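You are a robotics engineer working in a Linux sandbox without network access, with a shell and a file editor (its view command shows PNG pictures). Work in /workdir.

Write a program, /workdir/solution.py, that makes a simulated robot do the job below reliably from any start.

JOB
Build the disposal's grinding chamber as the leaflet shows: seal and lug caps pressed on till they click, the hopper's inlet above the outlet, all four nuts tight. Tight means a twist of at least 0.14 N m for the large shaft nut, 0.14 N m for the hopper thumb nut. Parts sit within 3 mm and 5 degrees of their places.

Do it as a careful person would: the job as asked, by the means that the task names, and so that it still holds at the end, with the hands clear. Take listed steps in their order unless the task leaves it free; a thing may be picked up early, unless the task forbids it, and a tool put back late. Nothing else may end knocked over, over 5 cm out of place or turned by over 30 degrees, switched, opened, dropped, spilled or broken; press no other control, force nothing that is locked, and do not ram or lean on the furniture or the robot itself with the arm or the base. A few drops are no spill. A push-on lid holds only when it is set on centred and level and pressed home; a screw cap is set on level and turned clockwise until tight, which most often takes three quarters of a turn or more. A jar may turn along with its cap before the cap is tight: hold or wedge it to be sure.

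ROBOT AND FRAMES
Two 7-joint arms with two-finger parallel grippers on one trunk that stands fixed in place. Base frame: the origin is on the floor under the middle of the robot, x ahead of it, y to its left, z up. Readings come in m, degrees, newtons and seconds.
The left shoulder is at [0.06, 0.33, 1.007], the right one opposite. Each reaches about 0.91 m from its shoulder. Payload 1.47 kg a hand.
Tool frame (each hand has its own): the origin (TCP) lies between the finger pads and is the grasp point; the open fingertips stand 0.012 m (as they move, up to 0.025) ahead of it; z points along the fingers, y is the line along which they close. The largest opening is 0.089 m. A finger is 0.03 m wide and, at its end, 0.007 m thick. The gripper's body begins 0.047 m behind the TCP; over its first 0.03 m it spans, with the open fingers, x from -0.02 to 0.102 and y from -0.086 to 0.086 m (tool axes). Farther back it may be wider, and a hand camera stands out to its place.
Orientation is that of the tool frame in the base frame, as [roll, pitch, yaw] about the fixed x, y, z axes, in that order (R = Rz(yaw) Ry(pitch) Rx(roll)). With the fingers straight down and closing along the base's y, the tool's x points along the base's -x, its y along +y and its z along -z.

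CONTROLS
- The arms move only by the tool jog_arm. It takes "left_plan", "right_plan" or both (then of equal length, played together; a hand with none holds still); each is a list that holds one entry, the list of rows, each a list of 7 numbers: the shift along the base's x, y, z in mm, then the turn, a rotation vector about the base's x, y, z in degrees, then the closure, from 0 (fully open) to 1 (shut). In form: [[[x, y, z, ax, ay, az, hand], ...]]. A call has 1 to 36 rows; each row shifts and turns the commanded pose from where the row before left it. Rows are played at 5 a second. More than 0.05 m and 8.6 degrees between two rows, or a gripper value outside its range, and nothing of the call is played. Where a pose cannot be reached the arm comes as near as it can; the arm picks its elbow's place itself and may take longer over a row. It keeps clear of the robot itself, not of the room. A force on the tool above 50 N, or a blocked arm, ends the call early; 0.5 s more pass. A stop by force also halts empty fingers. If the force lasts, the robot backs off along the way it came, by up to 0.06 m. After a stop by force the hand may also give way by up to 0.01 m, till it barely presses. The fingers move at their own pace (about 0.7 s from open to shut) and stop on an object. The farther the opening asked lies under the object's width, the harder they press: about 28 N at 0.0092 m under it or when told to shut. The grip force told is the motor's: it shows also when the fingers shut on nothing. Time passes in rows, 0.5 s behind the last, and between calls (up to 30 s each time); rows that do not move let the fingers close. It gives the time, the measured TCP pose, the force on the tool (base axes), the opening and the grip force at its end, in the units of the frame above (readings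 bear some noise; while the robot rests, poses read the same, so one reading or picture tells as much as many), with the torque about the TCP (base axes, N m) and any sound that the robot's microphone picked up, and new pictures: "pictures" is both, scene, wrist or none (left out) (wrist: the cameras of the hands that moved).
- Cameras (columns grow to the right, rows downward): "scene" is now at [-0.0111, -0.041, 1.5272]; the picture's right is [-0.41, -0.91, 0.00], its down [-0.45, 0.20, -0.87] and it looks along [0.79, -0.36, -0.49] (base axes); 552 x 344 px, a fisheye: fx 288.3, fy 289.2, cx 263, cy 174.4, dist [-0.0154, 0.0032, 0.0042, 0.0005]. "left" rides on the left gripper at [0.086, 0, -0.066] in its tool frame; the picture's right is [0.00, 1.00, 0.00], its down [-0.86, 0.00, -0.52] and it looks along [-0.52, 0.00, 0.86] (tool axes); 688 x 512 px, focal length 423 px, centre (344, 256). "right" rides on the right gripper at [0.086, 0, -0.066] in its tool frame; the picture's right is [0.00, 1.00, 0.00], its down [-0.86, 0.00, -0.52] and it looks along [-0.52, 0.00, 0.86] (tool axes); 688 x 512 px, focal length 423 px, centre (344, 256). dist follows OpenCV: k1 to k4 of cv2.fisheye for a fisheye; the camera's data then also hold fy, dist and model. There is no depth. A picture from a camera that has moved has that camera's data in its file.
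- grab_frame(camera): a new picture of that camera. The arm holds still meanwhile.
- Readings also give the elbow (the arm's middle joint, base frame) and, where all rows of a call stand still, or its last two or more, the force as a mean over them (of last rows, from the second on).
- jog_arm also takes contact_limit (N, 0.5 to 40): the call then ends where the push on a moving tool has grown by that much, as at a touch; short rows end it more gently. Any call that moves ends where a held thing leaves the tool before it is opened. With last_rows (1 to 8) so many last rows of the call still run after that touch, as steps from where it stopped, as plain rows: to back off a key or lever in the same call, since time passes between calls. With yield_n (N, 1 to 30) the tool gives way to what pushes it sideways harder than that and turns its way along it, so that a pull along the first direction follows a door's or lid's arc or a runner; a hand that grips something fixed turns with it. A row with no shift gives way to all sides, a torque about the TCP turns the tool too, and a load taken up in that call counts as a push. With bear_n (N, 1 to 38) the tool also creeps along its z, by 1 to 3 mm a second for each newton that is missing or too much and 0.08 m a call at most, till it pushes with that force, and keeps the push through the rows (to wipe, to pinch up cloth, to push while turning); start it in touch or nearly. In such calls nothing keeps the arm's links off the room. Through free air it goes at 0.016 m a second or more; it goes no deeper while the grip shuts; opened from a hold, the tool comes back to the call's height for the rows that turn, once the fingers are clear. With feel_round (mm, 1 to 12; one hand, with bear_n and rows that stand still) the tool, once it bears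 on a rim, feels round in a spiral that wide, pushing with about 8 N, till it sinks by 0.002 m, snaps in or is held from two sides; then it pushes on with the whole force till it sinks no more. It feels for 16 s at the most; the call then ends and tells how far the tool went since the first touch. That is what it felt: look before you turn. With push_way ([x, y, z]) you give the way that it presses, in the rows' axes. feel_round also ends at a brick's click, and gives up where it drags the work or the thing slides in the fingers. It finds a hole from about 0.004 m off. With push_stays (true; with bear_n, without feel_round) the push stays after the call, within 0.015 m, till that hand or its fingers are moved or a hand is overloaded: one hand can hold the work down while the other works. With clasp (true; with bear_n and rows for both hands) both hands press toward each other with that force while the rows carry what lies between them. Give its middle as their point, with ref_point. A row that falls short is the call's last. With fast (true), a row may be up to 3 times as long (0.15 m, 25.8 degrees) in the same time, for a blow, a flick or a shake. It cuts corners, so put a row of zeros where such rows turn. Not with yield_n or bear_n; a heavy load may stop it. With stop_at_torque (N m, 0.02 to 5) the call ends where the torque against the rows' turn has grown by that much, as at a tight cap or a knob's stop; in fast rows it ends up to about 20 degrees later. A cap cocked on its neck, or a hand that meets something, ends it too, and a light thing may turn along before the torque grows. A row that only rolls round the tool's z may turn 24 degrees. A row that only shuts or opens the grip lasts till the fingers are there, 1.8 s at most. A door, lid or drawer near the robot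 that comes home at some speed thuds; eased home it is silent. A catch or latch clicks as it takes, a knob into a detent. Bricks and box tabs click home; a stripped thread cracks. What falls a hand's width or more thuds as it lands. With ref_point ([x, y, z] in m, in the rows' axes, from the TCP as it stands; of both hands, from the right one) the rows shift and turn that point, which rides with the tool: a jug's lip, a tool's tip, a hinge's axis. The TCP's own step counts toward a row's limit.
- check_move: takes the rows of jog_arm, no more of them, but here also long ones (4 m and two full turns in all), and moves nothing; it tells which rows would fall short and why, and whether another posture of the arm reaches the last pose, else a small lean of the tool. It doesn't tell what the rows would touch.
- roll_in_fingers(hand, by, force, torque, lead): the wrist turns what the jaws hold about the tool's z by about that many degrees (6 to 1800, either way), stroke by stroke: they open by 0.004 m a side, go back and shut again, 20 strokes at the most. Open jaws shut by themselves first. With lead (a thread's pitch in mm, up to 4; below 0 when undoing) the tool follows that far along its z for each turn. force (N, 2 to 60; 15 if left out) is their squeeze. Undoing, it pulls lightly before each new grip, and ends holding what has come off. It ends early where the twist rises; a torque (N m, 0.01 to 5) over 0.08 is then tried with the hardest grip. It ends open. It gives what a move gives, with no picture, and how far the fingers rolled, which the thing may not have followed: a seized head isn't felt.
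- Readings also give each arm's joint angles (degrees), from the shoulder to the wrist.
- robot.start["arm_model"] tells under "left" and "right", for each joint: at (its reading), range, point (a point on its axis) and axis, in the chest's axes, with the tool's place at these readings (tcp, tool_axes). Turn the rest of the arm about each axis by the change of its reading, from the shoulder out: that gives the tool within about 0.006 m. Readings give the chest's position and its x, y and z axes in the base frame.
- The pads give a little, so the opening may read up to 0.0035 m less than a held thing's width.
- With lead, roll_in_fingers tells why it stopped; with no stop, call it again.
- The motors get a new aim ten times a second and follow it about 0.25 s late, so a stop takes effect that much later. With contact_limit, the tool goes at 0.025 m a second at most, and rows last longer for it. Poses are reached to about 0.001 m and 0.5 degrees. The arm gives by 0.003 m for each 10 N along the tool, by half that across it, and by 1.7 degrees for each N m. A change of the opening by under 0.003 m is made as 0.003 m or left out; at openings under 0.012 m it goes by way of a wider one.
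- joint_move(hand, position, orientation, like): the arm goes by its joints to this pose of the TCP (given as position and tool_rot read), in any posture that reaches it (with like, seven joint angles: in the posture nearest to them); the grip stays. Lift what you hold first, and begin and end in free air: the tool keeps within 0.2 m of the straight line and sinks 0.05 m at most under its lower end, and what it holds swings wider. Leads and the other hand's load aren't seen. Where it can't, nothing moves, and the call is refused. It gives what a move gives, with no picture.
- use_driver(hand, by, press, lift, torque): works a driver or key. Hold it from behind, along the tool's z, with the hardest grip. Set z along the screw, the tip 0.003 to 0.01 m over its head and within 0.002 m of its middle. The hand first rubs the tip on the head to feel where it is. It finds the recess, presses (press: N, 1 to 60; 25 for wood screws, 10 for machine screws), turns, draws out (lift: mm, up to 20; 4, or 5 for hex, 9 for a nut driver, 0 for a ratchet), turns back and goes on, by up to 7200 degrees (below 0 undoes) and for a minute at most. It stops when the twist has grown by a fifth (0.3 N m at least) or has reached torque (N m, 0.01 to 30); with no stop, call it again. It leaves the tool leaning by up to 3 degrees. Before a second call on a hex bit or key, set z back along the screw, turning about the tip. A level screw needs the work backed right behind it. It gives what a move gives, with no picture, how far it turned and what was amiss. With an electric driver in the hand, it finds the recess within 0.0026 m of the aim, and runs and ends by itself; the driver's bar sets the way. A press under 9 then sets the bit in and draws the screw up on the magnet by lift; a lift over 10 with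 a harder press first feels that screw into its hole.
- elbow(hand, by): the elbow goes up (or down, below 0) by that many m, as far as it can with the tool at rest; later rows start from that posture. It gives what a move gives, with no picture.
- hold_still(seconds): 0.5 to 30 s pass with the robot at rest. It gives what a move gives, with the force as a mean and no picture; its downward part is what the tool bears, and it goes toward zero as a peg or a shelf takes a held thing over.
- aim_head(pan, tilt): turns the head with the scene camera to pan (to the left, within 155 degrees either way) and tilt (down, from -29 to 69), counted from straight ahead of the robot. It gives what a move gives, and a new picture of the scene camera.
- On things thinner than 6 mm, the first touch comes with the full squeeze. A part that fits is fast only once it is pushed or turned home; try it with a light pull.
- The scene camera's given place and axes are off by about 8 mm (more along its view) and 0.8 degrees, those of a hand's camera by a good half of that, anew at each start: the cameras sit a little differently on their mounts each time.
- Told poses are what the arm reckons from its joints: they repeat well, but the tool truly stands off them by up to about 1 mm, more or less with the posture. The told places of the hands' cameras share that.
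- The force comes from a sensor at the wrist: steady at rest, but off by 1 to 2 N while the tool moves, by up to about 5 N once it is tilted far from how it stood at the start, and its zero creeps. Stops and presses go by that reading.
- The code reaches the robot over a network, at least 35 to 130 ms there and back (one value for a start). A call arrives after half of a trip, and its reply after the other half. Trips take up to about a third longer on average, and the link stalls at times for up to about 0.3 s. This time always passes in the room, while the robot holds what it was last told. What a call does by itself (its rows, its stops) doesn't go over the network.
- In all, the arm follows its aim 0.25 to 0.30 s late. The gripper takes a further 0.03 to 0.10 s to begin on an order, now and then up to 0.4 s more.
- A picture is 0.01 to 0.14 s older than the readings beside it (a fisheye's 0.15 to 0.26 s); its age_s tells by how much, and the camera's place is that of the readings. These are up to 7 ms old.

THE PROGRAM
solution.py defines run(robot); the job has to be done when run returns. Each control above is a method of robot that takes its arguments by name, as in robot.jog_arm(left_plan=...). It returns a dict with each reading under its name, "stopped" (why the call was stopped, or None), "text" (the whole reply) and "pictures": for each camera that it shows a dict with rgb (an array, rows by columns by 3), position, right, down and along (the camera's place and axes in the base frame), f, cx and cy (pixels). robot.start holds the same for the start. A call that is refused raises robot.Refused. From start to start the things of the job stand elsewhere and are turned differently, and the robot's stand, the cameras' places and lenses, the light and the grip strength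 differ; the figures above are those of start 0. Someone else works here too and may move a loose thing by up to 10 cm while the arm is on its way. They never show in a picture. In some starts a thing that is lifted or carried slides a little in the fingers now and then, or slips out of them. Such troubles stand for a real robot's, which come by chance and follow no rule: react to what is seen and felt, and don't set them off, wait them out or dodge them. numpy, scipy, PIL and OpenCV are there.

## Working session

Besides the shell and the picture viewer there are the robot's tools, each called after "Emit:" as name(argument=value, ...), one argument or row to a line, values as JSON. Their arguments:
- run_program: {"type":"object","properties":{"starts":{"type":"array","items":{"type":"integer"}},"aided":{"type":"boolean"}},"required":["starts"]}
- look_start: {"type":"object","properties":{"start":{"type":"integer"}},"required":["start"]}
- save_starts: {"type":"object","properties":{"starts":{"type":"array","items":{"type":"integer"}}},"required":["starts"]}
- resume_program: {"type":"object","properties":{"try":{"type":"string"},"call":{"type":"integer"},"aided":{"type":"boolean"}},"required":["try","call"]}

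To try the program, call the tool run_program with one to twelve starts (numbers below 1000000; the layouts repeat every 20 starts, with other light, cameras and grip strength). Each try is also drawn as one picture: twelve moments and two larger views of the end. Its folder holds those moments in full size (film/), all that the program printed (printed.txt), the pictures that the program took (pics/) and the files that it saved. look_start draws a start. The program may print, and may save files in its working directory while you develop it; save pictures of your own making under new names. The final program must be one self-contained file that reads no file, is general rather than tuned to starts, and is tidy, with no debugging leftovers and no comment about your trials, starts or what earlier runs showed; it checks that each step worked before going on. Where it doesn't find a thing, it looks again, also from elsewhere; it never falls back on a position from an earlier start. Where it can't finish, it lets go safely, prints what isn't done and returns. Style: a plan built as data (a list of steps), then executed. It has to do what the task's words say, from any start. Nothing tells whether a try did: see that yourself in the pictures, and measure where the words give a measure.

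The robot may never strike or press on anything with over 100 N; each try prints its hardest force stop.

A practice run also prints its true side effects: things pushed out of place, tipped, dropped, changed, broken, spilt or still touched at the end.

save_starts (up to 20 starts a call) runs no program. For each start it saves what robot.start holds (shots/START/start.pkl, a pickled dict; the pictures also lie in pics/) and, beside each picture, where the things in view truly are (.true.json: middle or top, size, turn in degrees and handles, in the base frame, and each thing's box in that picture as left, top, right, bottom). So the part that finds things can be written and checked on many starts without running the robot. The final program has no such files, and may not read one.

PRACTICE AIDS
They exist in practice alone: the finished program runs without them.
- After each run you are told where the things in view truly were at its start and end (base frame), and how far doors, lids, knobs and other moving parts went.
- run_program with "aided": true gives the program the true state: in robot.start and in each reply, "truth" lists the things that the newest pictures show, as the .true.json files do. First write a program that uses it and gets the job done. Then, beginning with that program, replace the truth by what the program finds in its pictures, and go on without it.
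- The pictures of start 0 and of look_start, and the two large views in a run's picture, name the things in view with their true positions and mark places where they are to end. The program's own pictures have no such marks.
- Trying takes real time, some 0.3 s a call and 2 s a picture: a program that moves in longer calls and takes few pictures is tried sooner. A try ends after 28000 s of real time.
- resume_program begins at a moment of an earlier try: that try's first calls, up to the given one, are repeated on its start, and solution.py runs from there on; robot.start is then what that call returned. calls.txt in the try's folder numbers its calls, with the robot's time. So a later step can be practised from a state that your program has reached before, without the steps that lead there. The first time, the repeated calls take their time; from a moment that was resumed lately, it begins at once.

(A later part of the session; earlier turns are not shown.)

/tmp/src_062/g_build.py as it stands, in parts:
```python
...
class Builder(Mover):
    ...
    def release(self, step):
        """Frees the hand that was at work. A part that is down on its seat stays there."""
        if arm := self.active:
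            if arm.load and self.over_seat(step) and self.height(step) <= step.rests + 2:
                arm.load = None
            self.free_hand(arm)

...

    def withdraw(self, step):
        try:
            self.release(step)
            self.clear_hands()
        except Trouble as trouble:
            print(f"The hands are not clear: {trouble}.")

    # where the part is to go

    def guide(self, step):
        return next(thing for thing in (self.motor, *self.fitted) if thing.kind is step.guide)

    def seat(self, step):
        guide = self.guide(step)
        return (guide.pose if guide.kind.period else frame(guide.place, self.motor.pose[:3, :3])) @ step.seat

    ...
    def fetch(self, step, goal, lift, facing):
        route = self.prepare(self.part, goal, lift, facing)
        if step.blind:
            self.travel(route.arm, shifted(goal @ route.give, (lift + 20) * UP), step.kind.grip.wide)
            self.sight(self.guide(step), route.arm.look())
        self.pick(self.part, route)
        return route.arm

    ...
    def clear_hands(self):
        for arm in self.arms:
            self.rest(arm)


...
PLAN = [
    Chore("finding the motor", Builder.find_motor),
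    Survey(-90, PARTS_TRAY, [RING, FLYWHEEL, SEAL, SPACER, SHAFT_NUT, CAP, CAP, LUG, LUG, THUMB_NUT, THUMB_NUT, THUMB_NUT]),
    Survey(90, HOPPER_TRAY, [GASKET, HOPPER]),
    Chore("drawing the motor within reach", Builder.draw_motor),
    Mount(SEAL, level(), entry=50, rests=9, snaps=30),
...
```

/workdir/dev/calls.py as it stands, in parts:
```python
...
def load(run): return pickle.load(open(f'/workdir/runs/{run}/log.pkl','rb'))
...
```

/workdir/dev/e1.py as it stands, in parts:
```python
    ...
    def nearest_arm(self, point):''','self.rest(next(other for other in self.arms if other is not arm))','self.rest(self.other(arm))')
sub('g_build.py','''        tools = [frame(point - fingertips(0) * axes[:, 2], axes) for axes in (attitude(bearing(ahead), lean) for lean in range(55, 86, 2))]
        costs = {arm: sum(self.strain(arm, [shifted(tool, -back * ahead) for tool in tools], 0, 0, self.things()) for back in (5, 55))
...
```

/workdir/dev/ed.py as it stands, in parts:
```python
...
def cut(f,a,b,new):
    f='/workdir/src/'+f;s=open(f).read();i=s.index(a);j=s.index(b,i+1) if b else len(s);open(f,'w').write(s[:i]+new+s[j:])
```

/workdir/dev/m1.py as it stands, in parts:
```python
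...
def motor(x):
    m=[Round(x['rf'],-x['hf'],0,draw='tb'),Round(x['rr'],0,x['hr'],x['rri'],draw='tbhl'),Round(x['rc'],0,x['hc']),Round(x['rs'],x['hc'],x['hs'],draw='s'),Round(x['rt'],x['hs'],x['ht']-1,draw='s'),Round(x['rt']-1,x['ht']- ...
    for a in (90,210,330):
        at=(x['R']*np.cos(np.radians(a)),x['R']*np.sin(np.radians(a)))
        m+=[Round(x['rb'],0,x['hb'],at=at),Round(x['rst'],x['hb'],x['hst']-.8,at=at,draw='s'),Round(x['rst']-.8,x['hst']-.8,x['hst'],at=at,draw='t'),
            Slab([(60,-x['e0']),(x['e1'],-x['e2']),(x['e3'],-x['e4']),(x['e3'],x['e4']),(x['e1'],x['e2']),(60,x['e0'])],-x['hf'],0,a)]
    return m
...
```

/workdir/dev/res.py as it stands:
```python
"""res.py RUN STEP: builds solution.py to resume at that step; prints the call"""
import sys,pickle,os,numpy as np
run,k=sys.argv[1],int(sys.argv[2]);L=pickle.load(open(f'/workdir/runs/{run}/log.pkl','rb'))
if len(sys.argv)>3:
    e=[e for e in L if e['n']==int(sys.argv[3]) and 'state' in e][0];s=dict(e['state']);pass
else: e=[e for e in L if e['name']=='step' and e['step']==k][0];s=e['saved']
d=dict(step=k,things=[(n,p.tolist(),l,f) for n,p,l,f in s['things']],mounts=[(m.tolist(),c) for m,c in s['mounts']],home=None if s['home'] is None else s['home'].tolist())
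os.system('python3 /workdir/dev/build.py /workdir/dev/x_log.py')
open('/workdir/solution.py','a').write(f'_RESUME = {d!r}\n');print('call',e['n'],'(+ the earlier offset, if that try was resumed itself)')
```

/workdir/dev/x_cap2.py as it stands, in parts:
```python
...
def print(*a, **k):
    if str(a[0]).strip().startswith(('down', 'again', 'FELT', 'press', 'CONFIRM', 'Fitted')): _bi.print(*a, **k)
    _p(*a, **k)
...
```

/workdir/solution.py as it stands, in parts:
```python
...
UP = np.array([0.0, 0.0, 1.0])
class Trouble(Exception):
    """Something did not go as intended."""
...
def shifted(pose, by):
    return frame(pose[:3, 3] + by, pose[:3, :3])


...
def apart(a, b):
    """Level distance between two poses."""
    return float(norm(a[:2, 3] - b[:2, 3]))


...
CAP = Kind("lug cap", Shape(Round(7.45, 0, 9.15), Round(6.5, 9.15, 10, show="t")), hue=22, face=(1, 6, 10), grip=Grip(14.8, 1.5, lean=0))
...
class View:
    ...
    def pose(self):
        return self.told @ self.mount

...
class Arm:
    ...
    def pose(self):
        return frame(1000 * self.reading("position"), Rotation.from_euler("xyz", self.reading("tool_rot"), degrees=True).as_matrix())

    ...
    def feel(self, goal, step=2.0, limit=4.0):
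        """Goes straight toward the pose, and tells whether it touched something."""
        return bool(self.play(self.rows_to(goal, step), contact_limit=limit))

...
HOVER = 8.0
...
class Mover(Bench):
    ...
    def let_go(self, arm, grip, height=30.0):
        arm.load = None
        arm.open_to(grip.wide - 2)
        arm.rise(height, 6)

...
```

View /tmp/ends.png

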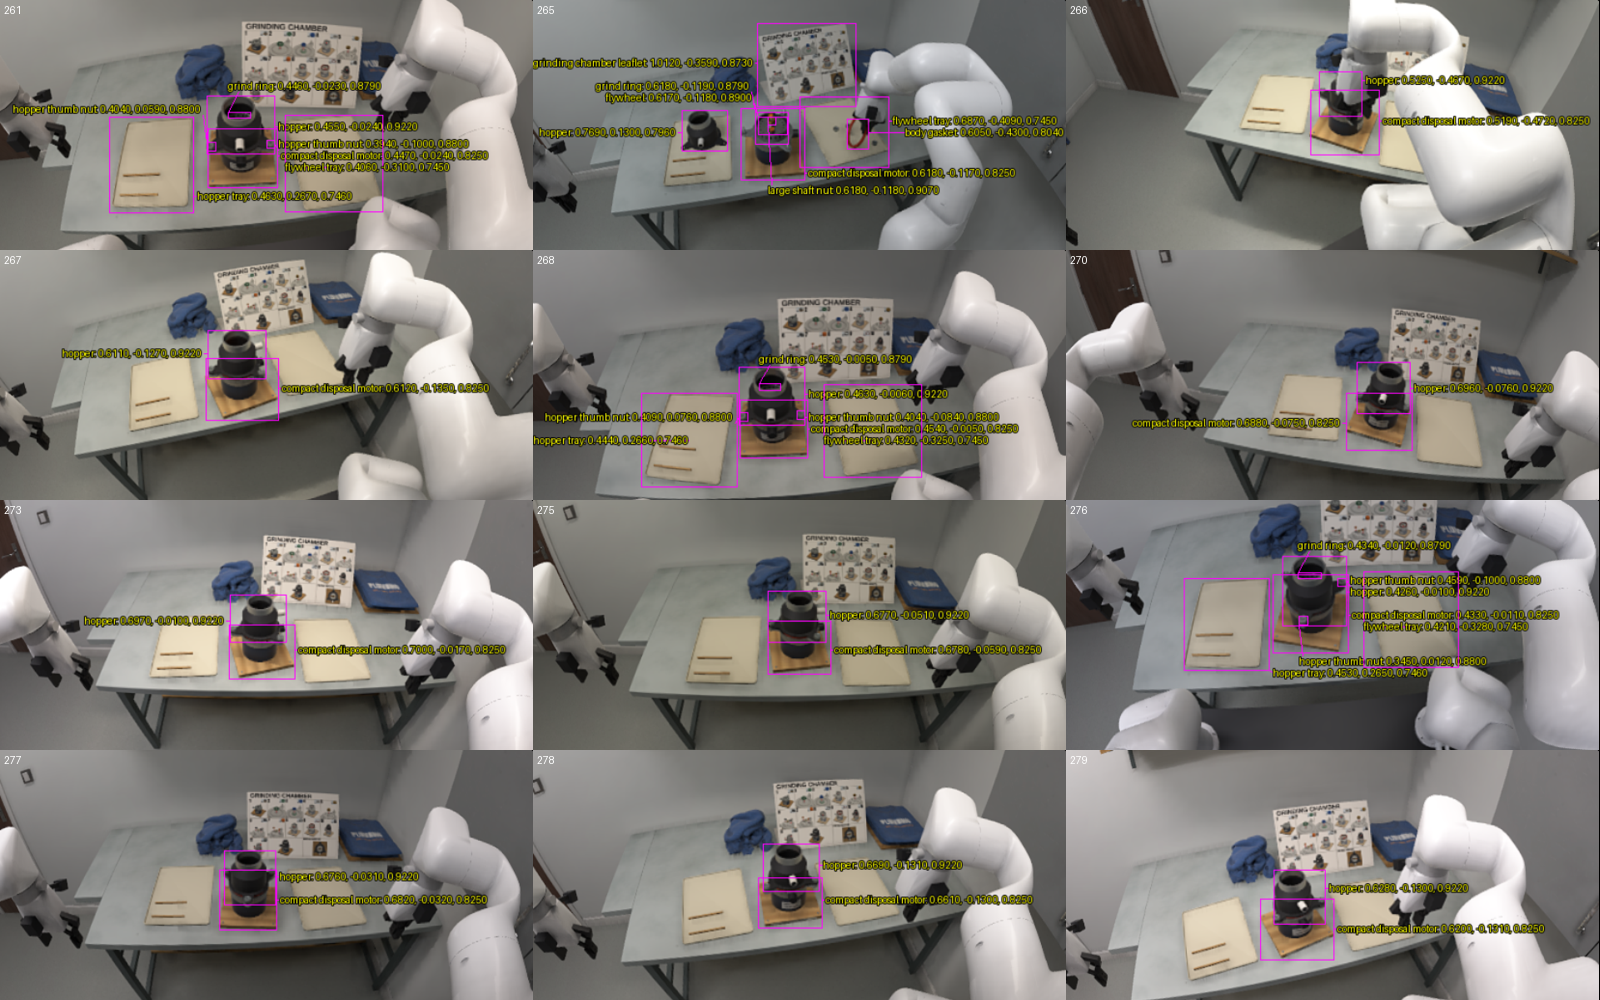

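View /workdir/runs/062_start265/film.png

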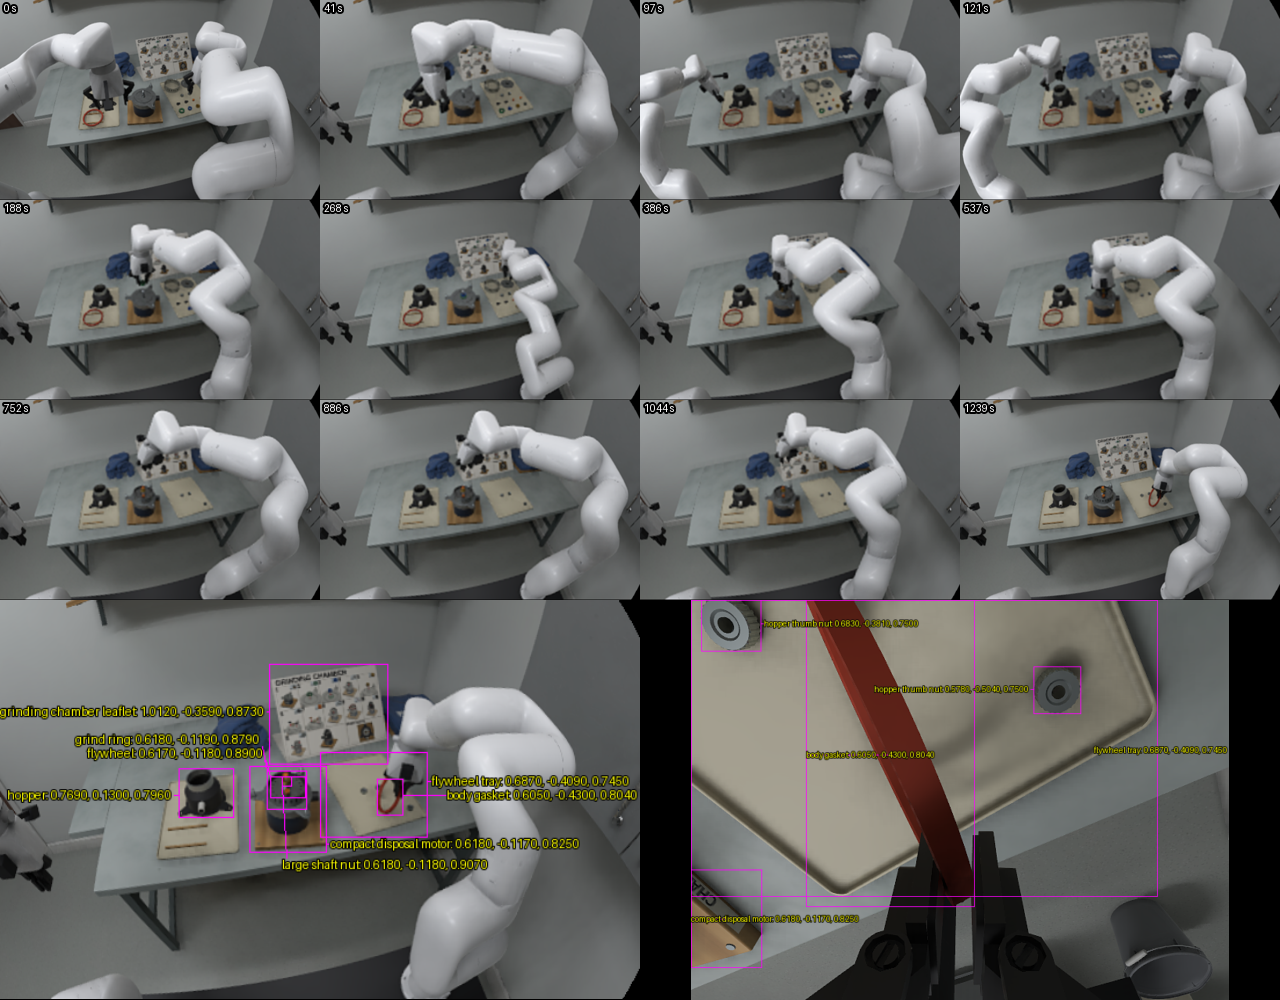

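View /workdir/runs/062_start277/film.png

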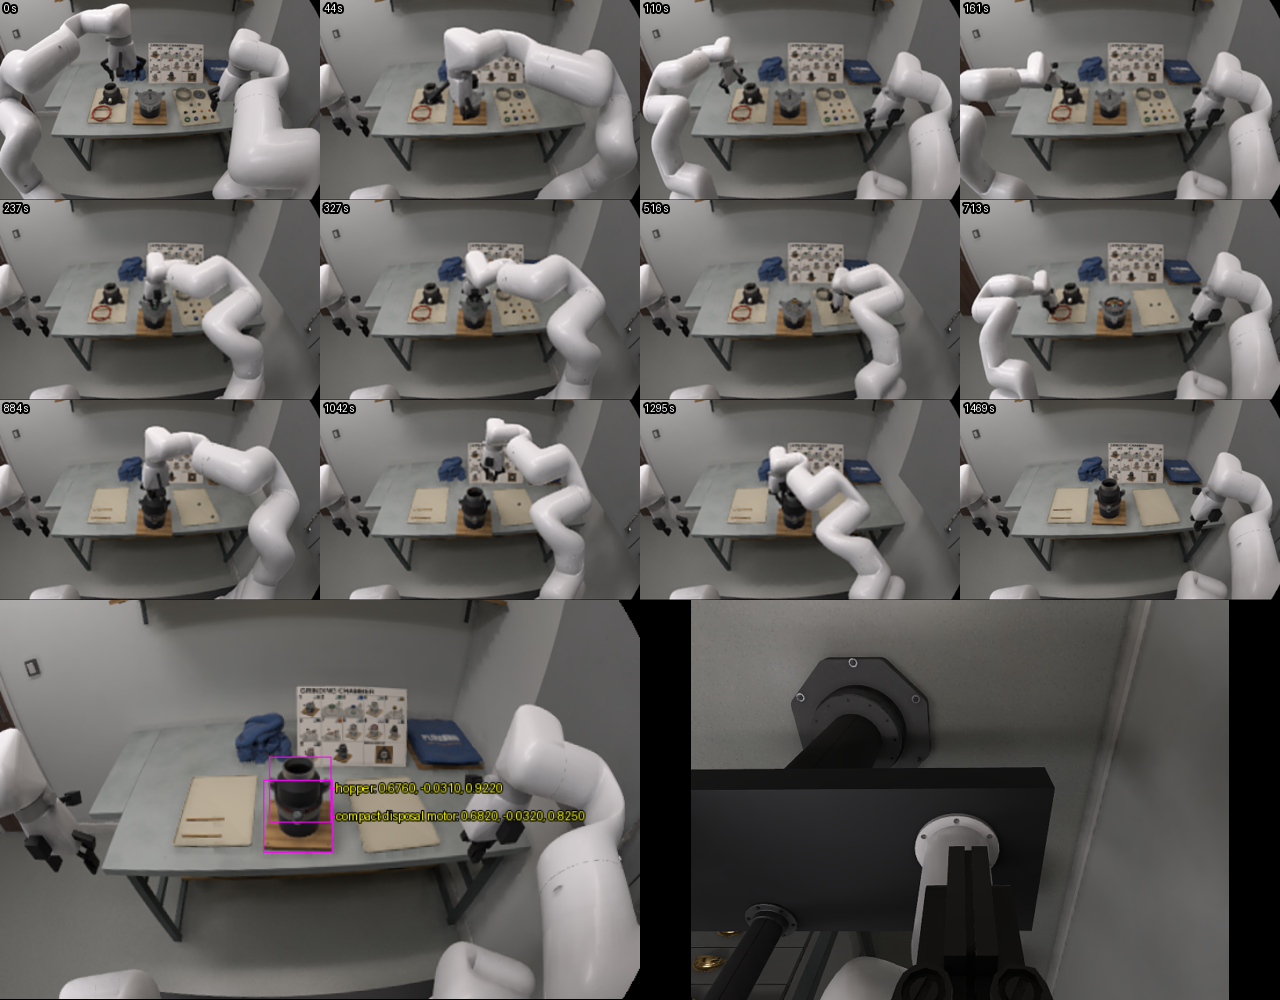

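```bash
cd /workdir/dev; python3 - <<'E'
from ed import *
cut('g_build.py','    def withdraw(','    # where the part is to go','''    def withdraw(self, step):
        """Lets go and clears the hands. A part that can't be put aside is lowered till it touches, and left there."""
        for again in (False, True):
            try:
                if again and (arm := self.active) and arm.load:
                    arm.feel(shifted(arm.pose, (self.table + 20 - arm.pose[2, 3]) * UP), 3)
                    self.let_go(arm, arm.load.kind.grip)
                self.release(step)
                return self.clear_hands()
            except Trouble as trouble:
                print(f"While clearing the hands: {trouble}.")
        print("The hands are not clear.")

''')
E
python3 build.py; cp ../solution.py /tmp/solution_final.py; diff /tmp/solution_062.py /tmp/solution_final.py
cat > x_wd.py <<'E'
def _exp(b):
    step = PLAN[10]
    b.part = min((t for t in b.loose if t.kind is CAP), key=lambda t: apart(t.pose, b.motor.pose))
    b.fetch(step, b.seat(step), step.entry + HOVER, {})
    raise SystemError('made to give up with the cap in hand')
def _no(b, arm): raise Trouble('made to fail putting it aside')
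PLAN[10].do = _exp
Builder.put_aside = _no
E
python3 res.py 057_start250 10; cat x_wd.py >> ../solution.py
```

```text
1432,1436c1432,1442
<         try:
<             self.release(step)
<             self.clear_hands()
<         except Trouble as trouble:
<             print(f"The hands are not clear: {trouble}.")
---
>         """Lets go and clears the hands. A part that can't be put aside is lowered till it touches, and left there."""
>         for again in (False, True):
>             try:
>                 if again and (arm := self.active) and arm.load:
>                     arm.feel(shifted(arm.pose, (self.table + 20 - arm.pose[2, 3]) * UP), 3)
>                     self.let_go(arm, arm.load.kind.grip)
>                 self.release(step)
>                 return self.clear_hands()
>             except Trouble as trouble:
>                 print(f"While clearing the hands: {trouble}.")
>         print("The hands are not clear.")
call 293 (+ the earlier offset, if that try was resumed itself)
```

Emit:
resume_program(
  try="057_start250",
  call=293,
)

```text
start 250: the program ran to its end; ended at 603 s after 34 calls; force stops 0; side effects: none; picture: runs/063_start250/film.png
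truly, at the start (base frame, m): compact disposal motor middle [0.688, -0.076, 0.825], turned -96.0 degrees; shaft spacer middle [0.564, -0.309, 0.749], turned -92.0 degrees; flywheel middle [0.779, -0.408, 0.754], turned -92.0 degrees; swivel lug middle [0.624, -0.258, 0.748], turned -92.0 degrees; swivel lug middle [0.622, -0.314, 0.748], turned -92.0 degrees; grind ring middle [0.779, -0.286, 0.762], turned -92.0 degrees; body gasket middle [0.62, 0.23, 0.756], turned -85.0 degrees; hopper middle [0.777, 0.19, 0.796], turned -85.0 degrees; shaft seal middle [0.566, -0.253, 0.748], turned -92.0 degrees; large shaft nut middle [0.562, -0.365, 0.75], turned -92.0 degrees; lug cap middle [0.62, -0.367, 0.749], turned -92.0 degrees; lug cap middle [0.618, -0.423, 0.749], turned -92.0 degrees; hopper thumb nut middle [0.56, -0.421, 0.75], turned -92.0 degrees; hopper thumb nut middle [0.68, -0.313, 0.75], turned -92.0 degrees; hopper thumb nut middle [0.678, -0.369, 0.75], turned -92.0 degrees
truly, at the end (base frame, m): compact disposal motor middle [0.617, -0.092, 0.825], turned -97.0 degrees; flywheel middle [0.615, -0.092, 0.89], turned -96.0 degrees; grind ring middle [0.779, -0.286, 0.762], turned -92.0 degrees; body gasket middle [0.62, 0.23, 0.756], turned -85.0 degrees; hopper middle [0.777, 0.19, 0.796], turned -85.0 degrees; large shaft nut middle [0.615, -0.092, 0.907], turned 0.0 degrees
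Stopped while fitting a lug cap: made to give up with the cap in hand.
While clearing the hands: made to fail putting it aside.
```

```bash
cd /workdir; cp /tmp/solution_final.py solution.py; python3 -c "import solution; print(len(solution.PLAN), 'steps')"; grep -c -i "dbg\|_RESUME\|pickle\|truth\| open(" solution.py; R=$(ls -d runs/063*); tail -n 4 $R/out.txt | cut -c1-160; cd dev; python3 calls.py $(basename $R) 16 40 | cut -c1-190; rm -rf ../__pycache__
```

```text
21 steps
0
  firm [-0.4 -0.1  0. ] 0.0 0.74
Stopped while fitting a lug cap: made to give up with the cap in hand.
Not done: fitting a lug cap; fitting a lug cap; truing up the flywheel and its lugs; fitting a grind ring; fitting a body gasket; fitting a hopper; fitting a th
While clearing the hands: made to fail putting it aside.
17 553 jog_a r 4 [ 0.  0. 40.  0.  0.  0.]  -> [ 619.2 -366.6  809.8] az-30 w14.9 F [-0.1  0.   0.6] M0.00 
21 564 jog_a r 36 [  0.    0.  142.7   0.    0.    0. ] {'contact_limit': 9} -> [ 619.1 -366.1  954.2] az-30 w14.9 F [-0.6 -0.5  0.7] M0.00 
22 566 jog_a r 8 [ 0.   0.  31.7  0.   0.   0. ] {'contact_limit': 9} -> [ 619.2 -366.7  986.5] az-30 w14.9 F [-0.3  0.   0.7] M0.00 
23 574 jog_a r 36 [   0.     0.  -107.6    0.     0.     0. ] {'contact_limit': 4.0} -> [ 619.4 -366.3  877.7] az-30 w14.9 F [-0.6 -0.2  0.8] M0.01 
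24 581 jog_a r 36 [   0.     0.  -107.6    0.     0.     0. ] {'contact_limit': 4.0} -> [ 619.1 -366.1  770. ] az-30 w14.9 F [-0.9 -0.5  1.2] M0.01 
25 582 jog_a r 4 [  0.   0. -12.   0.   0.   0.] {'contact_limit': 4.0} -> [ 619.1 -366.2  769.4] az-30 w14.9 F [-0.9  0.2  1.3] M0.00 stopped in row 3 (right hand): the force on the tool ch
26 583 jog_a r 1 [0. 0. 0. 0. 0. 0.]  -> [ 619.1 -366.2  769.3] az-30 w22.8 F [-0.7 -0.1  1.1] M0.01 
27 585 jog_a r 6 [ 0.  0. 30.  0.  0.  0.]  -> [ 619.3 -366.2  799.3] az-30 w22.8 F [-0.4 -0.6  0.6] M0.00 
29 587 jog_a r 1 [0. 0. 0. 0. 0. 0.]  -> [ 619.3 -366.2  799. ] az-30 w30.8 F [-0.5 -0.5  0.6] M0.00 
30 595 jog_a r 36 [  0.    0.  143.4   0.    0.    0. ] {'contact_limit': 9} -> [ 619.3 -366.1  943.9] az-30 w30.8 F [-0.7 -0.3  0.9] M0.00 
31 598 jog_a r 10 [ 0.   0.  39.8  0.   0.   0. ] {'contact_limit': 9} -> [ 619.4 -366.2  983.9] az-30 w30.8 F [-0.7 -0.4  1.2] M0.00 
32 598 joint l    -> [ 300.4  409.8 1069.1] az0 w88.8 F [-0.1  0.4  0.4] M0.00 
33 601 joint r    -> [ 398.4    9.1 1082.4] az47 w30.8 F [-0.4 -0.1  1.1] M0.00 
34 603 joint r    -> [ 299.8 -340.  1069.3] az-0 w30.8 F [-1.1  0.   0.7] M0.01 
```

```bash
cd /workdir; cmp solution.py /tmp/solution_final.py && diff <(cat runs/062_start279/solution.py) solution.py | grep -c '^[<>]'; tail -n 14 solution.py
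```

```text
16
]


def run(robot):
    builder = Builder(robot)
    for number, step in enumerate(PLAN):
        try:
            builder.carry_out(step)
        except Exception as trouble:
            print(f"Stopped while {step}: {trouble}.")
            print("Not done: " + "; ".join(map(str, PLAN[number:])) + ".")
            builder.withdraw(step)
            return
    print("The grinding chamber is built.")
```

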